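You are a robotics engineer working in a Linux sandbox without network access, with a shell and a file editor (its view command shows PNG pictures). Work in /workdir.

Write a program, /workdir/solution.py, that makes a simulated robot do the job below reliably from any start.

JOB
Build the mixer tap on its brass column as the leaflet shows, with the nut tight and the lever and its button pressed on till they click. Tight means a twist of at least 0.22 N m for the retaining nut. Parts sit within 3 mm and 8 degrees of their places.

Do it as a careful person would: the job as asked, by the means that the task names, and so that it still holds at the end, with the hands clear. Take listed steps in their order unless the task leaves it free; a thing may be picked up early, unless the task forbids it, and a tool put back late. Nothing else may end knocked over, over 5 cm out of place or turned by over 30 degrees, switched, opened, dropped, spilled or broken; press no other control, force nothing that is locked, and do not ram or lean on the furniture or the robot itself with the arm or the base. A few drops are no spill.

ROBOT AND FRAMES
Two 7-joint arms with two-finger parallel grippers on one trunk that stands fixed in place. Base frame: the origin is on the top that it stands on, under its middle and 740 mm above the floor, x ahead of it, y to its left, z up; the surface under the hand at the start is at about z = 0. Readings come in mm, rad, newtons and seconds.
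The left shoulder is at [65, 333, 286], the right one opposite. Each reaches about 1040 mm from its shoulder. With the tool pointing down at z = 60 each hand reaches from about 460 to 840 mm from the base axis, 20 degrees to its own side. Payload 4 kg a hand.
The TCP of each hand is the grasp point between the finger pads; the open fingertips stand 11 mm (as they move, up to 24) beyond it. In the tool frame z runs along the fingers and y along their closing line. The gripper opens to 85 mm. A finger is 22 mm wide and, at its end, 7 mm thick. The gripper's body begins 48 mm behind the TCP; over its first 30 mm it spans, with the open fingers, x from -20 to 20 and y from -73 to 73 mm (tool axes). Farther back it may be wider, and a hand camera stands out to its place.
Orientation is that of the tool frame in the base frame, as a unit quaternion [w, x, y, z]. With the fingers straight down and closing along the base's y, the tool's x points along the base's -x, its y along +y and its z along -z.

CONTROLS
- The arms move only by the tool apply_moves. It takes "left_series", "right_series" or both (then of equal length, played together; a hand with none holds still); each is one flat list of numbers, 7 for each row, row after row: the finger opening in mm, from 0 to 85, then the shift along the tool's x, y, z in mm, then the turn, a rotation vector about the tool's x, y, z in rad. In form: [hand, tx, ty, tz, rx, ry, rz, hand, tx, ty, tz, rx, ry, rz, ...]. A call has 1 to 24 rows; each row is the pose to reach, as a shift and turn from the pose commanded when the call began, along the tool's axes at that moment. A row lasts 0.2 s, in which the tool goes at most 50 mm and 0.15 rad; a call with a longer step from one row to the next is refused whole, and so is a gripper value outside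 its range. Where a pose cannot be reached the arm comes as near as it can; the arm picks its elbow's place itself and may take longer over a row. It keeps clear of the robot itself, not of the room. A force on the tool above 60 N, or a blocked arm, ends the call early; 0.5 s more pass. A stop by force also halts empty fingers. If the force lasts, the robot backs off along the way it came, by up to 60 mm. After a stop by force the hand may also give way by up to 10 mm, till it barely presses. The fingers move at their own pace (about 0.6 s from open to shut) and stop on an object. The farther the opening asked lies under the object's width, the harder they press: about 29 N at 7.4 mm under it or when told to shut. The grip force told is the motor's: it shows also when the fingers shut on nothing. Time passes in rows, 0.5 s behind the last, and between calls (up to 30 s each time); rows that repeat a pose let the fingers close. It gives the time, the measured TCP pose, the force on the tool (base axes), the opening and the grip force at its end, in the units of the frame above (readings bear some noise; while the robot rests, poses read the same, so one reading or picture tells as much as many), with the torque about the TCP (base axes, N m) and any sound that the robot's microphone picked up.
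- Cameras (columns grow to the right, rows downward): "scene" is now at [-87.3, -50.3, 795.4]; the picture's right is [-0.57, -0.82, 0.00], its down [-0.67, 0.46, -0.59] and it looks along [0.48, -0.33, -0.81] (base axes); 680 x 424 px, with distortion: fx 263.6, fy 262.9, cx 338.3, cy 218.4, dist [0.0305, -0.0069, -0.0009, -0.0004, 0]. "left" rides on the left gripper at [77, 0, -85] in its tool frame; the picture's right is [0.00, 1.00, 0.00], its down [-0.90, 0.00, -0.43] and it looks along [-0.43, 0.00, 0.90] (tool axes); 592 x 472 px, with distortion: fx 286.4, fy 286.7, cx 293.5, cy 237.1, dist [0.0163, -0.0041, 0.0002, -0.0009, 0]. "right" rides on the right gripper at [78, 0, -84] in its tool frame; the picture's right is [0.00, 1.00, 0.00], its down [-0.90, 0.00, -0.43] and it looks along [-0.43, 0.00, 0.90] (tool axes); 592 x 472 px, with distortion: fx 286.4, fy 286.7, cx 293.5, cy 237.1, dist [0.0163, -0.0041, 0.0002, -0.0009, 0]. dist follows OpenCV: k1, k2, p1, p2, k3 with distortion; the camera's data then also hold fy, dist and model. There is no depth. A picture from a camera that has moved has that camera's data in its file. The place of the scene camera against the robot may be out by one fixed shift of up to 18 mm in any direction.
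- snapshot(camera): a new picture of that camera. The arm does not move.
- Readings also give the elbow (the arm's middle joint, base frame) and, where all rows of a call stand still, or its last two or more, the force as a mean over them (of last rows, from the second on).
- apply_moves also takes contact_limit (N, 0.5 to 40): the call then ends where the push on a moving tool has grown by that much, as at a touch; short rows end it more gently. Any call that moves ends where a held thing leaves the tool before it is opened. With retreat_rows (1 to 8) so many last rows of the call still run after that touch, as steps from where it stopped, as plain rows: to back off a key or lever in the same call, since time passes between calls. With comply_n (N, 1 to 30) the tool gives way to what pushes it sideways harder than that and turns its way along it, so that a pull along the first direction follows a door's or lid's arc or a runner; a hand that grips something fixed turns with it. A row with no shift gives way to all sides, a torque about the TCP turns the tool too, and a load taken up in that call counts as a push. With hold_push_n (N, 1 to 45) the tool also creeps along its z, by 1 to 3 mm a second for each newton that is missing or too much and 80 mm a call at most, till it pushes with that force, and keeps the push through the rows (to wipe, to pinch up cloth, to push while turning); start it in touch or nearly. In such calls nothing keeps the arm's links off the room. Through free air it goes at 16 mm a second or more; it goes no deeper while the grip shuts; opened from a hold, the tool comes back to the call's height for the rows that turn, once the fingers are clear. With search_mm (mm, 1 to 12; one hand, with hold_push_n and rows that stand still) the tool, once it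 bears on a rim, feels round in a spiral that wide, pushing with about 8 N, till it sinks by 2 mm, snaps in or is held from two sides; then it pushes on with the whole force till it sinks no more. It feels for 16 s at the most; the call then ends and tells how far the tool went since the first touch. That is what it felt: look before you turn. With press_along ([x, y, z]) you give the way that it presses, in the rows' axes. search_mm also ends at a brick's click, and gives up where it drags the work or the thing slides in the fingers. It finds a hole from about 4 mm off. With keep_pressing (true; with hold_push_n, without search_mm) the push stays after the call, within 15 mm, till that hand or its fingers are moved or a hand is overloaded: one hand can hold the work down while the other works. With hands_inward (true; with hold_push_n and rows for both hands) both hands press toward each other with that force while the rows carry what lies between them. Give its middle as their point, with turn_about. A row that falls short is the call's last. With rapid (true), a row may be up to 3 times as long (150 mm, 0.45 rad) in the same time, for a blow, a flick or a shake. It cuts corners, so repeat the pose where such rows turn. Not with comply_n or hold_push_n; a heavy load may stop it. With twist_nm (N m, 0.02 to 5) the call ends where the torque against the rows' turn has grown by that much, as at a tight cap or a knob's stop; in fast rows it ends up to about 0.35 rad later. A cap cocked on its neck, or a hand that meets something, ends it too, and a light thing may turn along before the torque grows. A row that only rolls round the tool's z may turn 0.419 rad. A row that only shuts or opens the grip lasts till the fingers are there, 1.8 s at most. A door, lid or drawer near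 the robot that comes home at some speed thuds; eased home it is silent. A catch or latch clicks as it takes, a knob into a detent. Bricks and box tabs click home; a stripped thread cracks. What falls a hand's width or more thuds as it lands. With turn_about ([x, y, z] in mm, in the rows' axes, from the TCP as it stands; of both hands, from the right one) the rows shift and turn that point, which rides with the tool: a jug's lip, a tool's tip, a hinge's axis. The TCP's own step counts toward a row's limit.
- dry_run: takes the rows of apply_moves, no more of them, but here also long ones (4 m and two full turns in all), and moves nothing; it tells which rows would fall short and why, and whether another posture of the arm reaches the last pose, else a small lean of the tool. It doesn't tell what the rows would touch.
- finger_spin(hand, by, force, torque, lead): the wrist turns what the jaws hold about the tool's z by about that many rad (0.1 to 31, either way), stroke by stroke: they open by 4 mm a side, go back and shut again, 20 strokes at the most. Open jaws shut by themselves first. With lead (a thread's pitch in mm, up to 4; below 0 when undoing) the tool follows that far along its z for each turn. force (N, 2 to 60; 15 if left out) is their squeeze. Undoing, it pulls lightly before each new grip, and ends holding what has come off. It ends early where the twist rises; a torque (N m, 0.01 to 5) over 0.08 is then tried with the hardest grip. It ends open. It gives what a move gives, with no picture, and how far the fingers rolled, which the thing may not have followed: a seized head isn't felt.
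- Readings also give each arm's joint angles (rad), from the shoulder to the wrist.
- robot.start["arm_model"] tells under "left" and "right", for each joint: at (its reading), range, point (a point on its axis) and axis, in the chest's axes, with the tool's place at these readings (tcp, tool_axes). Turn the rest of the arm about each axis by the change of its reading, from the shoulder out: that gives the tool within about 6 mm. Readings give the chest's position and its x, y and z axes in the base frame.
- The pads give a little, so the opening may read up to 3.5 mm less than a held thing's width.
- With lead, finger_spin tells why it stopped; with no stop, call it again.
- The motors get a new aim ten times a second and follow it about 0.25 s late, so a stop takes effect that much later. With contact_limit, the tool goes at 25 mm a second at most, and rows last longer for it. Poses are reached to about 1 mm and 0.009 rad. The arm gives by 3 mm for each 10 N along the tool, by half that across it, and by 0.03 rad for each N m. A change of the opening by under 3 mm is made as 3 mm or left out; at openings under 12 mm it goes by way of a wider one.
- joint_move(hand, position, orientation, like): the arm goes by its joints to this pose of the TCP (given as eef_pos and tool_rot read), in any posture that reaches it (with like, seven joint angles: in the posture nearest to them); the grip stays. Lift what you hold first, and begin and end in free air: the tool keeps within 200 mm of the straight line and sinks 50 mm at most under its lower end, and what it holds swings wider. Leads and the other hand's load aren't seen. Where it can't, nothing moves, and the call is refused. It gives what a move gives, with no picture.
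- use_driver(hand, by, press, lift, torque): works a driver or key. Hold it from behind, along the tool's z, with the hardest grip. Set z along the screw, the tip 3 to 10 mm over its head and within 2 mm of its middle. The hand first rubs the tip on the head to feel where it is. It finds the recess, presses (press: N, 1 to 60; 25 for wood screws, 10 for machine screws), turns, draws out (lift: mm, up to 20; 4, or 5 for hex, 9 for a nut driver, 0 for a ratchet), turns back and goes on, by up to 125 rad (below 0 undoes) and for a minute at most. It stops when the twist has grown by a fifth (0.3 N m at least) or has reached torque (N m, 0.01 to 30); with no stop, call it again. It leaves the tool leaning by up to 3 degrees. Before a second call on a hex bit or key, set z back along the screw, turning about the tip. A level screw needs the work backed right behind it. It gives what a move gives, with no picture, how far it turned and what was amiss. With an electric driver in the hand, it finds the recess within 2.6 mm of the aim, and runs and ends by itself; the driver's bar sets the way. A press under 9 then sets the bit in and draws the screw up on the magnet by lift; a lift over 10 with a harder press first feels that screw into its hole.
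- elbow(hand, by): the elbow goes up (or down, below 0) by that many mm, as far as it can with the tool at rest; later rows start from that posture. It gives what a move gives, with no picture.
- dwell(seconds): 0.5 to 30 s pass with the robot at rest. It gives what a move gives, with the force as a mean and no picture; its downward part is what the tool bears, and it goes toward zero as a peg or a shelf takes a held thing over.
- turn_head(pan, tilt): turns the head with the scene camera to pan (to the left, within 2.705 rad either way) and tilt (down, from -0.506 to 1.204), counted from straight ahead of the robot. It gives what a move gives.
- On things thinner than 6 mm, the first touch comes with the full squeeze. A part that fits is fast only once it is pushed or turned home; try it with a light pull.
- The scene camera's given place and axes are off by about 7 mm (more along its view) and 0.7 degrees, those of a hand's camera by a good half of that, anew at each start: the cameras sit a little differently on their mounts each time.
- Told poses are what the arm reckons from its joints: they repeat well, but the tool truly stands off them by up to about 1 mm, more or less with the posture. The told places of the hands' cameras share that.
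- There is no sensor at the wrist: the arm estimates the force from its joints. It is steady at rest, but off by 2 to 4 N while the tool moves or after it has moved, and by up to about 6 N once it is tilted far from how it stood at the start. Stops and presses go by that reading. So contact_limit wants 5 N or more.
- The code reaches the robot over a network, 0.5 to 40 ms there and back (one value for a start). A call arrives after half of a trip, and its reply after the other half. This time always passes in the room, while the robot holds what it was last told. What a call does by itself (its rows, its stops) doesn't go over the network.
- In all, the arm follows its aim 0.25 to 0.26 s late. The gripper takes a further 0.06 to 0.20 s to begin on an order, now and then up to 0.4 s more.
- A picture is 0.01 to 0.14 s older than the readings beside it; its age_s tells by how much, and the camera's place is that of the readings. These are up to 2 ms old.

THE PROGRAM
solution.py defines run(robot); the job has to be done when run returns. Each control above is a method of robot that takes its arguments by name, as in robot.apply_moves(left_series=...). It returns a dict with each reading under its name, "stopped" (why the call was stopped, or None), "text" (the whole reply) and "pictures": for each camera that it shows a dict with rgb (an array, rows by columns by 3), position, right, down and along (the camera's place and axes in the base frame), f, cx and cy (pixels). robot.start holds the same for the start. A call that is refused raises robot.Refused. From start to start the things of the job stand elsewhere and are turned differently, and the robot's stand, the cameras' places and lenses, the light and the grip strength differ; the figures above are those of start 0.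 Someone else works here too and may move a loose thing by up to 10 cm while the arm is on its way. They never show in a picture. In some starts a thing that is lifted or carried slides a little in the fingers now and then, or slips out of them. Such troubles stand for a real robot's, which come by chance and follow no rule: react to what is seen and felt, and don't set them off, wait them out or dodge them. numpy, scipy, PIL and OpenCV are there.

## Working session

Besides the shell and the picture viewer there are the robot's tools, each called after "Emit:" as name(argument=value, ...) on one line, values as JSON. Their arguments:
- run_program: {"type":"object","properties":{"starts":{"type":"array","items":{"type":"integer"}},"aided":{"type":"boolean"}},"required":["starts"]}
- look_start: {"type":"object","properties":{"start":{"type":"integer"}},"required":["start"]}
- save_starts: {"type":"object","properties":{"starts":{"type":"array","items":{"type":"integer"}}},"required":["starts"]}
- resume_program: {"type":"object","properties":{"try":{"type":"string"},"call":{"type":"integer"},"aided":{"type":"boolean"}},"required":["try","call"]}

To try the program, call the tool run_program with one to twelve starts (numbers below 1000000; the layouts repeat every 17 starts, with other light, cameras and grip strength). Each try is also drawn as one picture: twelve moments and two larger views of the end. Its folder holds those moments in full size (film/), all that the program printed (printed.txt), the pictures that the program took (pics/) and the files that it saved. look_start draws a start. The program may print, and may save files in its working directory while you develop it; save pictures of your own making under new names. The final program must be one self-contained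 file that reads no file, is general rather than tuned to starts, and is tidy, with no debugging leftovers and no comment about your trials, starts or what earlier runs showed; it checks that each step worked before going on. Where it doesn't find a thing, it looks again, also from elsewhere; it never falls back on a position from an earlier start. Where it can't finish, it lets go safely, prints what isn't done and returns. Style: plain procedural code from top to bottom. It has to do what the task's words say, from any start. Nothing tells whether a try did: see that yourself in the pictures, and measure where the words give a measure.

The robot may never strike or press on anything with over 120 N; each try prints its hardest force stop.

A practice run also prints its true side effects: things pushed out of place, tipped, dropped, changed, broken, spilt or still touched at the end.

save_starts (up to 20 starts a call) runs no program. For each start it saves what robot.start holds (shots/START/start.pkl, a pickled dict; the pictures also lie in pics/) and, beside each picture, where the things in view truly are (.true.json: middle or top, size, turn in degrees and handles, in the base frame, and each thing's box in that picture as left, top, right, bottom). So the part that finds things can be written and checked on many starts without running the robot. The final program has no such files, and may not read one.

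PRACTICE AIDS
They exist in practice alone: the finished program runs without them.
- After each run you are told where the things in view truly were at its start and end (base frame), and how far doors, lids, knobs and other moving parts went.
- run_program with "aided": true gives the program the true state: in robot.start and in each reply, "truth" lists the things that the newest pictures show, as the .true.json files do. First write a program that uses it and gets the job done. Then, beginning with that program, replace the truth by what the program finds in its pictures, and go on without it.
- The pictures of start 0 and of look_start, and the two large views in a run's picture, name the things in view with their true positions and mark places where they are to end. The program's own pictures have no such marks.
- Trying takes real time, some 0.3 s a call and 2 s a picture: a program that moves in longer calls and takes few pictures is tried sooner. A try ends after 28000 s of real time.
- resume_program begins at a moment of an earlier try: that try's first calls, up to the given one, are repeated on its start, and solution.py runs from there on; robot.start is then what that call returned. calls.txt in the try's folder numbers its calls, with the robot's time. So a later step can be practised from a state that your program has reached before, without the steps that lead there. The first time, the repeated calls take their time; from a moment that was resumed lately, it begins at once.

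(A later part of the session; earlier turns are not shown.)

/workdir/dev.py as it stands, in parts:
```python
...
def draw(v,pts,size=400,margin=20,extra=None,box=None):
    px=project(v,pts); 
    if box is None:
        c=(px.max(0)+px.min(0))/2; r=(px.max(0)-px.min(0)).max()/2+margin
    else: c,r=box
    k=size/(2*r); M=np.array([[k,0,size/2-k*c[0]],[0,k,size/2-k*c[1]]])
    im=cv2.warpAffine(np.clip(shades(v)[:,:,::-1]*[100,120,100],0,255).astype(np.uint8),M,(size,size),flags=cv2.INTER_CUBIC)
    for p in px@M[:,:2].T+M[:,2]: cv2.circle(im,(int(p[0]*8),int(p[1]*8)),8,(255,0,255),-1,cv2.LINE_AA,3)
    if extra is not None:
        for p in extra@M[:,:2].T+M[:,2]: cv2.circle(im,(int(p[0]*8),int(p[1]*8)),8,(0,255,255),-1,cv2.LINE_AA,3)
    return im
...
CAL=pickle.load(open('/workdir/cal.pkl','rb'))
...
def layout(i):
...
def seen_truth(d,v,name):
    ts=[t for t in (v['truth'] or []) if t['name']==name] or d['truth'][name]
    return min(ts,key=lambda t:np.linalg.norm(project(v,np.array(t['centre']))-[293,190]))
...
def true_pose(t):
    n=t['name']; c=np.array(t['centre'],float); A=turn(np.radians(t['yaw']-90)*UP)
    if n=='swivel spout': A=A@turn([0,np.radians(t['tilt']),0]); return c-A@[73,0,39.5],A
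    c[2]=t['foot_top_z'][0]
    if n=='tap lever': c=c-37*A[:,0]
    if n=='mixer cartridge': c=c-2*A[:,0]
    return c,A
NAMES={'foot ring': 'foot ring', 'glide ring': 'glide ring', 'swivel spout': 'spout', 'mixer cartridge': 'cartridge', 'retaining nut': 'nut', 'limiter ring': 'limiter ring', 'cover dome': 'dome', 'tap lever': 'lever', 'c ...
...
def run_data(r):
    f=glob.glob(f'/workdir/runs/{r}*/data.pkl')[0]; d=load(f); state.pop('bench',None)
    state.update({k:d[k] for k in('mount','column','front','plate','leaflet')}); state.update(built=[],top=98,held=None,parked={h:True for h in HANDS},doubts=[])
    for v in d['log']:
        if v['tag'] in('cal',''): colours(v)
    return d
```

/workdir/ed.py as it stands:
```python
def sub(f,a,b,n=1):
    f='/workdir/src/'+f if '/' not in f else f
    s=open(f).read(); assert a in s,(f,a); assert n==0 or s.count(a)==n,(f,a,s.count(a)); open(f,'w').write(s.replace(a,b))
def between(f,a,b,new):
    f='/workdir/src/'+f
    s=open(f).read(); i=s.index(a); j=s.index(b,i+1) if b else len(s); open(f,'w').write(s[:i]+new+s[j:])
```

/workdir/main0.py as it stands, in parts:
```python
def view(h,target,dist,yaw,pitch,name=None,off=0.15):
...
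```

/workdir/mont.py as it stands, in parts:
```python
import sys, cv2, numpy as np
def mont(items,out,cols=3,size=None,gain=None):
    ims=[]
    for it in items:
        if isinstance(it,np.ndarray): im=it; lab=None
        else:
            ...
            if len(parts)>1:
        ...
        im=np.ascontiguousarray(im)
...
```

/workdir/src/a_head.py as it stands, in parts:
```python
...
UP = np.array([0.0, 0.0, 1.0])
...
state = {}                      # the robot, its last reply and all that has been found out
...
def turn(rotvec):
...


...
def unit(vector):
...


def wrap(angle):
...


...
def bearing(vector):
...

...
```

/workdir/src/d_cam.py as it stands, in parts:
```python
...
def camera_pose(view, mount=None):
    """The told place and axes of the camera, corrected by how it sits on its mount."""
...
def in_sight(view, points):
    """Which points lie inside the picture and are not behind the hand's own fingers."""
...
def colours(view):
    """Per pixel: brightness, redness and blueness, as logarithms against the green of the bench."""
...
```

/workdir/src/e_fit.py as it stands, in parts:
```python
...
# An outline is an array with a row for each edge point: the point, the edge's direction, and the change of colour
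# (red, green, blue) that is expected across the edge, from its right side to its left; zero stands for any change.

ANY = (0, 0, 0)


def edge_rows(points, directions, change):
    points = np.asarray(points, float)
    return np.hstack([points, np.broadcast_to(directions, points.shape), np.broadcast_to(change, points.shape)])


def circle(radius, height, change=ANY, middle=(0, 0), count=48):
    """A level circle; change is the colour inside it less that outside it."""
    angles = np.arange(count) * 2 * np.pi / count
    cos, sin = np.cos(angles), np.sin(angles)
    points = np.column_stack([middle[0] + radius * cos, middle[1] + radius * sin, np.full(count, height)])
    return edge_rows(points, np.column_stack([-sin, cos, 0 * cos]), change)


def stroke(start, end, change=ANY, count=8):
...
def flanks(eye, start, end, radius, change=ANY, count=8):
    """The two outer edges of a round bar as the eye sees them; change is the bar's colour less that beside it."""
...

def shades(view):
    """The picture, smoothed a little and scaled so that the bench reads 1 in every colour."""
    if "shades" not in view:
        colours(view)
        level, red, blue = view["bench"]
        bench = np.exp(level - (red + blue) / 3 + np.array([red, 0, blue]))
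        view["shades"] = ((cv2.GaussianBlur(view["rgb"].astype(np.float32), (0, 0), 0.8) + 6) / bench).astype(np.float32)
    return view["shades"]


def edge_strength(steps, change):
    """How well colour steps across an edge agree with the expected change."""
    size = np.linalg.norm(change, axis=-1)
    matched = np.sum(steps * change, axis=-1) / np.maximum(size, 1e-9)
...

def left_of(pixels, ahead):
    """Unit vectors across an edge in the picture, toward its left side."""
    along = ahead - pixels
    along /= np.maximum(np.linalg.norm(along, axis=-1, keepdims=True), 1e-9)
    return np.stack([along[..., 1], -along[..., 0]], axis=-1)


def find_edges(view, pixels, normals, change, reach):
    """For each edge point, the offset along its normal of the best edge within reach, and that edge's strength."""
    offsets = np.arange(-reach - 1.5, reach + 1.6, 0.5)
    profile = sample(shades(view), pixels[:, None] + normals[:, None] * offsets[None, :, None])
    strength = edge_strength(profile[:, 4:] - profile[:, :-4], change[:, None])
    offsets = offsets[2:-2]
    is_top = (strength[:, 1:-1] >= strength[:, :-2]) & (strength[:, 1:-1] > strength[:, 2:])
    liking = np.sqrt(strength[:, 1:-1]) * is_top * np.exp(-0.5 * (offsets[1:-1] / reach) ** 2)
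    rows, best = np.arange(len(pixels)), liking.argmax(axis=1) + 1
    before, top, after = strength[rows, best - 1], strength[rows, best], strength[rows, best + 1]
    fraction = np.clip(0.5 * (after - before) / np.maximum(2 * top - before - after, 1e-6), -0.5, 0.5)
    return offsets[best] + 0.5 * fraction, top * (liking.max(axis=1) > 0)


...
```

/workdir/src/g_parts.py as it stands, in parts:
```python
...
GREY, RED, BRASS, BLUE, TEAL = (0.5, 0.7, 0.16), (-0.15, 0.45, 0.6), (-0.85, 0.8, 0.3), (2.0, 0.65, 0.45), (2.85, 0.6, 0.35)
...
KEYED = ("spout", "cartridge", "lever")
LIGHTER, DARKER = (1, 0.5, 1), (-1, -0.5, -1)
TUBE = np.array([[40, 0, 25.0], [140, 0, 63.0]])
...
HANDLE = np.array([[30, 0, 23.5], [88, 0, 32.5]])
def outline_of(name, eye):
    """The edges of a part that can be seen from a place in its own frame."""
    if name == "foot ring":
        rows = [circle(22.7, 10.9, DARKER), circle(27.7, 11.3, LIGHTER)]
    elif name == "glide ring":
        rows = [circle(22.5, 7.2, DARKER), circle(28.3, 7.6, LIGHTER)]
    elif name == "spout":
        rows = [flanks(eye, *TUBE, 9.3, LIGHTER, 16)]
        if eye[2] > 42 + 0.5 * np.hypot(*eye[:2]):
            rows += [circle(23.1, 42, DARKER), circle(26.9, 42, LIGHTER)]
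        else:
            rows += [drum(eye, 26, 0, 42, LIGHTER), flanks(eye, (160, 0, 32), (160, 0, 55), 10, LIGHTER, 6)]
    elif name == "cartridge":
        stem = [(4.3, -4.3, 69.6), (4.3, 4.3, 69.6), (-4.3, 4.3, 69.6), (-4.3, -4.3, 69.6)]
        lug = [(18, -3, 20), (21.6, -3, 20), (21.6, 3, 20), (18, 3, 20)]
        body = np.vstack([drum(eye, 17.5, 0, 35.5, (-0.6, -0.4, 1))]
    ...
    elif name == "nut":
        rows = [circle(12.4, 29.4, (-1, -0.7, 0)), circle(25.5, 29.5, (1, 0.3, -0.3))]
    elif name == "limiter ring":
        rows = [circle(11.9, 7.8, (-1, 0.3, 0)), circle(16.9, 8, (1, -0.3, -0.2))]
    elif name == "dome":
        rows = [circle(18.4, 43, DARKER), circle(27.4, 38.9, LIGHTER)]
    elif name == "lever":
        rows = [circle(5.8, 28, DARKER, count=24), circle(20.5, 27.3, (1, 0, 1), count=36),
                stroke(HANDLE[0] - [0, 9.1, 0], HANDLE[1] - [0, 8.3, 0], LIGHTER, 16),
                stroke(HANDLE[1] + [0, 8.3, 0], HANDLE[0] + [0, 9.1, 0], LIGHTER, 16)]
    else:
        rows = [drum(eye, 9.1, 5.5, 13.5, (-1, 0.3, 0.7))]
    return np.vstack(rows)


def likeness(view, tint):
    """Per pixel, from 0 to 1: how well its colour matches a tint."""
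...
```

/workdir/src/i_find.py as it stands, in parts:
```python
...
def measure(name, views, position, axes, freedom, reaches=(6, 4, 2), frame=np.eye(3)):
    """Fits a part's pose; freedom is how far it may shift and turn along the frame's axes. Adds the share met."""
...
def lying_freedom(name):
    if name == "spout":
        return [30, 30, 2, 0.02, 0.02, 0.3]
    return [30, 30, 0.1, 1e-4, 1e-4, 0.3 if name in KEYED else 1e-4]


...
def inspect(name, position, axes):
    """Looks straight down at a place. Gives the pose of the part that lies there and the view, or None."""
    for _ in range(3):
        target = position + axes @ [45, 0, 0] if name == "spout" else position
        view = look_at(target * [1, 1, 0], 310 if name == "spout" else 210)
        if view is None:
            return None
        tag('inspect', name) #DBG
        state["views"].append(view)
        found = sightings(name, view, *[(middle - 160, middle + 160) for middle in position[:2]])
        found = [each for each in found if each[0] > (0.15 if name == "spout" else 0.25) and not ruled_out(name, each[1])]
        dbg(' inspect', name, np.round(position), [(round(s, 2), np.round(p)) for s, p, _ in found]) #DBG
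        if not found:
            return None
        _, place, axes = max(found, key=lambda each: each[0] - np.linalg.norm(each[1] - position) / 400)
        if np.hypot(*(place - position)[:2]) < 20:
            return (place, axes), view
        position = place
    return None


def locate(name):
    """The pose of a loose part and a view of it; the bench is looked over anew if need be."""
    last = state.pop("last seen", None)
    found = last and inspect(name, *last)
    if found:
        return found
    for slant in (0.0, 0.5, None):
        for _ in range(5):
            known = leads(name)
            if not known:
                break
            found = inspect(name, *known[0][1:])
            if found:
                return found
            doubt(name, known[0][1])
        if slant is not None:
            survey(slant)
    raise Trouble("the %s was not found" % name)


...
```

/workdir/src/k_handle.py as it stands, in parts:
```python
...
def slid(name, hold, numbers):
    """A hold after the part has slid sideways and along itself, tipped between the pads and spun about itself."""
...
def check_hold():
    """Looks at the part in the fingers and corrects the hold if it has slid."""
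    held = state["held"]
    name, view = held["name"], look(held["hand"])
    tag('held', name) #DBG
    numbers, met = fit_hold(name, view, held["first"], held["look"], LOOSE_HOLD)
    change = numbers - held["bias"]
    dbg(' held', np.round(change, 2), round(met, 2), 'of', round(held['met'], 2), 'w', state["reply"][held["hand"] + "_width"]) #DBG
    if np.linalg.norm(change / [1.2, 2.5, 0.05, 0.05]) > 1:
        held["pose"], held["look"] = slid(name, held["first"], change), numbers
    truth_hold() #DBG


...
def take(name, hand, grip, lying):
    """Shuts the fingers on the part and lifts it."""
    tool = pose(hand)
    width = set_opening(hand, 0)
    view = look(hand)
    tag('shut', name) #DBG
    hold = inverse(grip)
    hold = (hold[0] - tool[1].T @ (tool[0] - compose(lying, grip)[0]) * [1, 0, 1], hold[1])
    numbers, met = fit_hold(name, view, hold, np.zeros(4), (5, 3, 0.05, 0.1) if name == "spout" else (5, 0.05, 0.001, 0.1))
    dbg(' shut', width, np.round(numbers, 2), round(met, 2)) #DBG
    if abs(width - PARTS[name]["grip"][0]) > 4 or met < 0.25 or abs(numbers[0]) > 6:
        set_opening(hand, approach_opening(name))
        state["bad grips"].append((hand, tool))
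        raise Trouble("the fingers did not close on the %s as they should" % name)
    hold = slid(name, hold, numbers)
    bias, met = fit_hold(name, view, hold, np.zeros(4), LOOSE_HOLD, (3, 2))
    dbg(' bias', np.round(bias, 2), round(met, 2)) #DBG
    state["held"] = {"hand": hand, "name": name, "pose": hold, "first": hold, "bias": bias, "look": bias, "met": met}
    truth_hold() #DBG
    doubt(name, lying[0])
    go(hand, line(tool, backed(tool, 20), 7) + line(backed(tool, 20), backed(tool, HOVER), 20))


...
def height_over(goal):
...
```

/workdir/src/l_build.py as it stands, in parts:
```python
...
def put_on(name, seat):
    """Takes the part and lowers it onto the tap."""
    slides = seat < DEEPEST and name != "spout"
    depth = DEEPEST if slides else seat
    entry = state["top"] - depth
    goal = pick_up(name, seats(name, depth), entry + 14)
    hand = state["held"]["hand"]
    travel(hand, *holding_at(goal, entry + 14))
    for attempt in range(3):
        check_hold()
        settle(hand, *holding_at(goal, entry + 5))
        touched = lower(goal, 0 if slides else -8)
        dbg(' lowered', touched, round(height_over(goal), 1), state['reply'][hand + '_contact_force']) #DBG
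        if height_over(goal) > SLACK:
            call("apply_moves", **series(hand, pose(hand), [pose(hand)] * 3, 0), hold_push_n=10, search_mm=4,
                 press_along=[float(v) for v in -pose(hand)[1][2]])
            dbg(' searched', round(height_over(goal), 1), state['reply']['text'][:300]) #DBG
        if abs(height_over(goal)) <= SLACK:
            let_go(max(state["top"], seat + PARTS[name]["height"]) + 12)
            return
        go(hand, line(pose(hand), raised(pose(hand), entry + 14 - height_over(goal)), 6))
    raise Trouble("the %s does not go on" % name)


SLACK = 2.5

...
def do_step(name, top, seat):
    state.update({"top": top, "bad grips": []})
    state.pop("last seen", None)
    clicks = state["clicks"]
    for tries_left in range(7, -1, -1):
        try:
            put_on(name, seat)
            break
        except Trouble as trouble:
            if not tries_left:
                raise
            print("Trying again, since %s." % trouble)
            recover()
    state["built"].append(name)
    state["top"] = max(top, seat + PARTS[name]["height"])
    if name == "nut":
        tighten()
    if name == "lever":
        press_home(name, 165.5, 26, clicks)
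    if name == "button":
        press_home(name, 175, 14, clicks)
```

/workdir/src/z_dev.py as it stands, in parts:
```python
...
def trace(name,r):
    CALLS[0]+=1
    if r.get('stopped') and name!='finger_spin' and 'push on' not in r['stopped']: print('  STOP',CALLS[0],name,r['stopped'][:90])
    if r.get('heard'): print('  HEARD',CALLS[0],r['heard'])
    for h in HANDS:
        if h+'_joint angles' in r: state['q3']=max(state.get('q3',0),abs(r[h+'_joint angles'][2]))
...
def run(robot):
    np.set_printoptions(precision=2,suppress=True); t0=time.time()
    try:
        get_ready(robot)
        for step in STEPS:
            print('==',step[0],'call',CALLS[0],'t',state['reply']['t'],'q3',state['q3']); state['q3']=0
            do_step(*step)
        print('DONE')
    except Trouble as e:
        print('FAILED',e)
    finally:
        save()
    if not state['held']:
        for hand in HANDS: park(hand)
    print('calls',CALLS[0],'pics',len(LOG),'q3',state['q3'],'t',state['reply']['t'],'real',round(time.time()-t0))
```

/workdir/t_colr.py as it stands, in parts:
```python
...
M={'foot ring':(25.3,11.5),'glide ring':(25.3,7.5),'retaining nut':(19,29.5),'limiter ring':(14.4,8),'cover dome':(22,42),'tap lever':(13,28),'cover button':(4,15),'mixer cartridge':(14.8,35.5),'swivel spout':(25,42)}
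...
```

View /workdir/v/a.png

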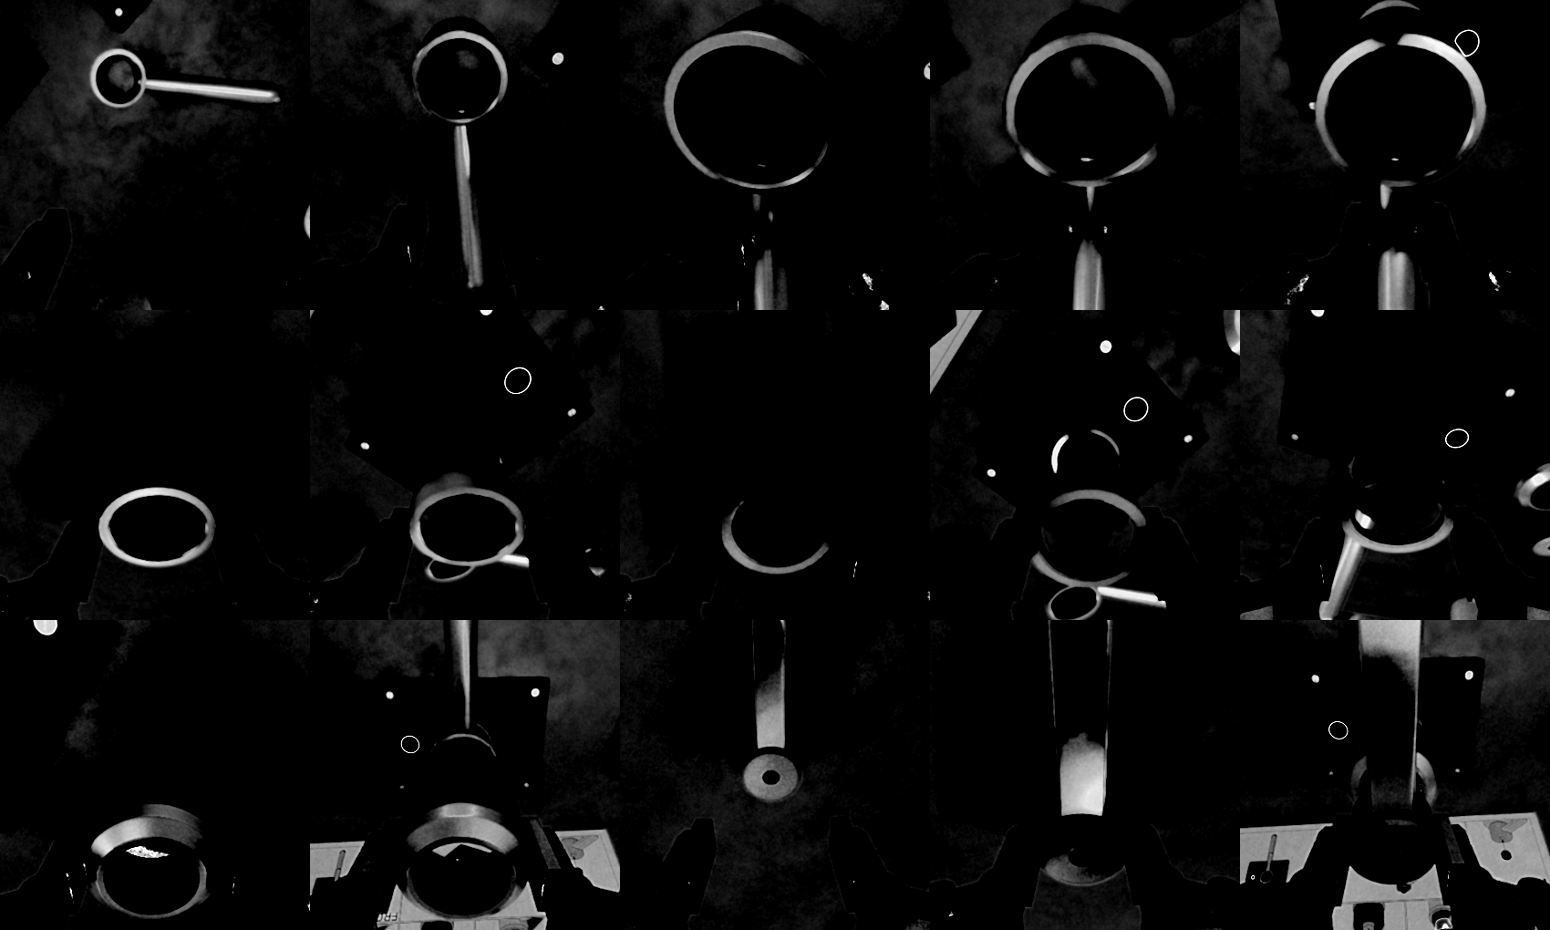

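```bash
cd /workdir && python3 - <<'P'
exec(open('dev.py').read())
d=run_data('022'); ims=[]
def g1(v): return likeness(v,GREY)
def g2(v):
    c=colours(v); return np.clip(c[...,1]/0.2,0,1)*np.clip((c[...,2]+0.3)/0.15,0,1)
V=[d['log'][i] for i in (36,37,38,34,35)]
for i,k in ((2,0),(3,1),(0,1),(10,0),(8,1)):
    e=layout(i); v=[v for v in e['log'] if v['tag']=='swivel spout'][k]; colours(v); V.append(v)
for W in (V[:5],V[5:]):
  for g in (g1,g2):
    for v in W: ims.append((np.dstack([g(v)]*3)*255).astype(np.uint8)[60:400,126:466])
mont(ims,'v/a.png',5,270)
P
```

```text
(no output)
```

View /workdir/v/a.png

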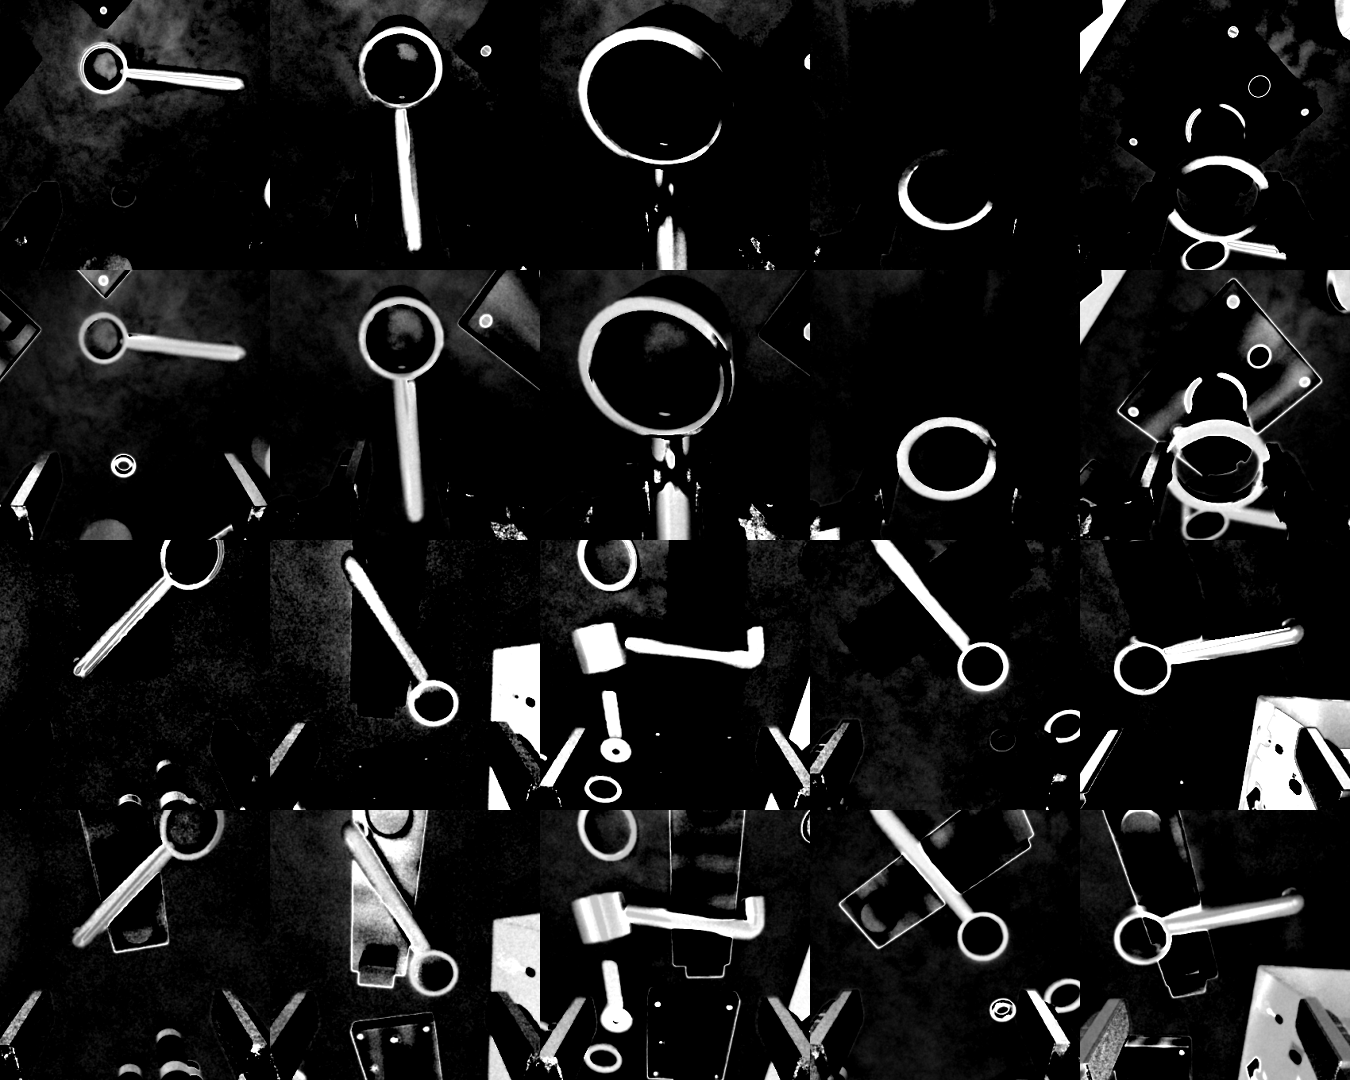

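```bash
cd /workdir && python3 - <<'P'
from ed import *
sub('e_fit.py','''# (red, green, blue) that is expected across the edge, from its right side to its left; zero stands for any change.

ANY = (0, 0, 0)
''','''# (red, green, blue and greyness) that is expected across the edge, from its right side to its left.
''')
sub('e_fit.py','''    return np.hstack([points, np.broadcast_to(directions, points.shape), np.broadcast_to(change, points.shape)])''','''    change = np.pad(unit(change), (0, 4 - len(change)))
    return np.hstack([points, np.broadcast_to(directions, points.shape), np.tile(change, (len(points), 1))])''')
sub('e_fit.py','change=ANY','change',0)
between('e_fit.py','def shades(','def left_of(','''def shades(view):
    """The picture, scaled so that the bench reads 1 in every colour, with a fourth layer for how grey it is."""
    if "shades" not in view:
        red, blue = colours(view)[..., 1], colours(view)[..., 2]
        grey = np.clip(red / 0.17, 0, 1) * np.clip((blue + 0.2) / 0.15, 0, 1) * np.clip((0.42 - red) / 0.12, 0, 1)
        level, red, blue = view["bench"]
        bench = np.exp(level - (red + blue) / 3 + np.array([red, 0, blue]))
        layers = np.dstack([(view["rgb"] + 6.0) / bench, 0.5 * grey]).astype(np.float32)
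        view["shades"] = cv2.GaussianBlur(layers, (0, 0), 0.8)
    return view["shades"]


''')
sub('e_fit.py','strength = edge_strength(profile[:, 4:] - profile[:, :-4], change[:, None])','strength = np.maximum(np.sum((profile[:, 4:] - profile[:, :-4]) * change[:, None], axis=-1), 0)')
sub('g_parts.py','LIGHTER, DARKER = (1, 0.5, 1), (-1, -0.5, -1)','LIGHTER, DARKER, GREYER = (1, 0.5, 1), (-1, -0.5, -1), (0, 0, 0, 1)')
sub('g_parts.py','flanks(eye, *TUBE, 9.3, LIGHTER, 16)','flanks(eye, *TUBE, 8, GREYER, 20)')
sub('/workdir/dev.py','shades(v)[:,:,::-1]','shades(v)[:,:,2::-1]',0)
P
cat > t_fit2.py <<'P'
exec(open('dev.py').read())
def test(name,n):
    Y=[];M=[];E=[];Z=[]
    for i in range(17):
        d=layout(i)
        for v in [v for v in d['log'] if v['tag']==name]:
            if v['camera'] not in CAL[i] or (i==0 and n=='spout'): continue
            t=seen_truth(d,v,name); p,A=true_pose(t)
            if not in_sight(v,p+UP*20) or np.linalg.norm(camera_pose(v)[0]-p)>400 or not [t for t in v['truth'] if t['name']==name]: continue
            for a in (-0.04,0.04):
                q,B,m=measure(n,[v],p+[1.5*np.sign(a),1,0],turn(a*UP)@A,lying_freedom(n))
                Y.append(np.degrees(wrap(bearing(B[:,0])-bearing(A[:,0])))); M.append(m); E.append(np.hypot(*((q-p)-(state['column'][v['camera']]-np.array(d['truth'].get('column',[{'centre':state['column'][v['camera']].round()}])[0]['centre'])))[:2])); Z.append((q-p)[2])
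    print(n,len(Y),'yaw',np.percentile(np.abs(Y),[50,80,95,100]).round(1) if n in KEYED else '','met',np.percentile(M,[0,5,20,50]).round(2),'err',np.percentile(E,[50,95,100]).round(1),np.percentile(Z,[0,50,100]).round(1) if n=='spout' else '')
sel=[(a,b) for a,b in NAMES.items() if b in sys.argv[1:]]
for a,b in sel: test(a,b)
for L in ((1,0.5,1,1.5),(1,0.5,1,3),(0,0,0,1)):
    LIGHTER=L; DARKER=tuple(-x for x in L); print(L)
    for a,b in sel: test(a,b)
P
python3 t_fit2.py spout lever 'foot ring' 'glide ring' dome
```

```text
foot ring 68 yaw  met [0.49 0.57 0.71 0.86] err [1.1 2.5 2.9] 
glide ring 122 yaw  met [0.79 0.82 0.95 0.99] err [1.3 2.4 4. ] 
spout 96 yaw [0.8 1.5 2.8 4.9] met [0.47 0.57 0.65 0.73] err [1.3 2.9 4.1] [-6.4 -0.7  0.6]
dome 62 yaw  met [0.23 0.32 0.88 0.97] err [1.5 2.9 3.3] 
lever 68 yaw [ 0.4  0.7  4.4 25.6] met [0.4  0.54 0.66 0.78] err [1.5 2.5 2.8] 
(1, 0.5, 1, 1.5)
foot ring 68 yaw  met [0.61 0.7  0.79 0.89] err [1.2 2.5 3. ] 
glide ring 122 yaw  met [0.76 0.78 0.87 0.97] err [1.3 2.4 3.9] 
spout 96 yaw [0.8 1.4 2.8 5.2] met [0.43 0.57 0.65 0.73] err [1.3 2.9 4.1] [-5.8 -0.6  0.9]
dome 62 yaw  met [0.31 0.34 0.91 0.98] err [1.5 2.9 3.3] 
lever 68 yaw [ 0.4  0.7  2.9 21.5] met [0.46 0.53 0.68 0.78] err [1.6 2.5 2.8] 
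(1, 0.5, 1, 3)
foot ring 68 yaw  met [0.59 0.74 0.81 0.9 ] err [1.2 2.5 3.1] 
glide ring 122 yaw  met [0.64 0.69 0.75 0.91] err [1.3 2.4 3.9] 
spout 96 yaw [0.8 1.3 2.6 5.4] met [0.35 0.52 0.61 0.7 ] err [1.3 2.8 4. ] [-5.1 -0.5  1.2]
dome 62 yaw  met [0.31 0.63 0.85 0.97] err [1.5 2.9 3.3] 
lever 68 yaw [ 0.4  0.6  2.8 16.4] met [0.43 0.53 0.68 0.79] err [1.6 2.6 2.8] 
(0, 0, 0, 1)
foot ring 68 yaw  met [0.48 0.55 0.63 0.77] err [1.2 2.5 2.7] 
glide ring 122 yaw  met [0.26 0.35 0.42 0.51] err [1.3 2.3 3.9] 
spout 96 yaw [0.8 1.3 2.2 5.4] met [0.29 0.36 0.44 0.53] err [1.5 3.  3.9] [-3.9  0.2  2.6]
dome 62 yaw  met [0.26 0.48 0.6  0.69] err [1.6 3.2 3.3] 
lever 68 yaw [0.5 1.  1.9 9.5] met [0.17 0.33 0.47 0.61] err [1.7 2.8 4.2] 
```

```bash
cd /workdir && python3 - <<'P'
from ed import *
sub('g_parts.py','LIGHTER, DARKER, GREYER = (1, 0.5, 1), (-1, -0.5, -1), (0, 0, 0, 1)','LIGHTER, DARKER, GREYER = (1, 0.5, 1, 2), (-1, -0.5, -1, -2), (0, 0, 0, 1)')
sub('g_parts.py','''[0, 8.3, 0], LIGHTER, 16),
                stroke(HANDLE[1] + [0, 8.3, 0], HANDLE[0] + [0, 9.1, 0], LIGHTER, 16)]''','''[0, 8.3, 0], (0.4, 0.2, 0.4, 2), 16),
                stroke(HANDLE[1] + [0, 8.3, 0], HANDLE[0] + [0, 9.1, 0], (0.4, 0.2, 0.4, 2), 16)]''')
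sub('k_handle.py','''    if np.linalg.norm(change / [1.2, 2.5, 0.05, 0.05]) > 1:''','''    if name == "spout" and np.linalg.norm(change / [2, 5, 0.05, 0.05]) > 1:''')
sub('k_handle.py',' or met < 0.25 or abs(numbers[0]) > 6:',':')
sub('k_handle.py','    hold = slid(name, hold, numbers)\n','    if name == "spout":\n        hold = slid(name, hold, numbers)\n')
sub('l_build.py','range(7, -1, -1)','range(4, -1, -1)')
sub('l_build.py','SLACK = 2.5','SLACK = 4.0')
sub('l_build.py',"state['reply']['text'][:300]","str(state['reply']['stopped'])[30:]")
sub('l_build.py',"round(height_over(goal), 1), state['reply'][hand + '_contact_force'])","round(height_over(goal), 1))")
sub('l_build.py','''            if not tries_left:
''','''            if not tries_left or 'not found' in str(trouble) or 'go on' in str(trouble):
''')
sub('i_find.py','for slant in (0.0, 0.5, None):','for slant in (0.0, None):')
sub('z_dev.py',"'push on' not in r['stopped']","'changed by as much' not in r['stopped']")
sub('i_find.py',"[(round(s, 2), np.round(p)) for s, p, _ in found]","[f'{s:.2f} {np.round(p[:2])}' for s, p, _ in found]")
sub('z_dev.py',"""'real',round(time.time()-t0))""","""'real',round(time.time()-t0))
    print('\\n'*3+' '*2000)""")
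P
./mk.sh z_dev
```

```text
(no output)
```

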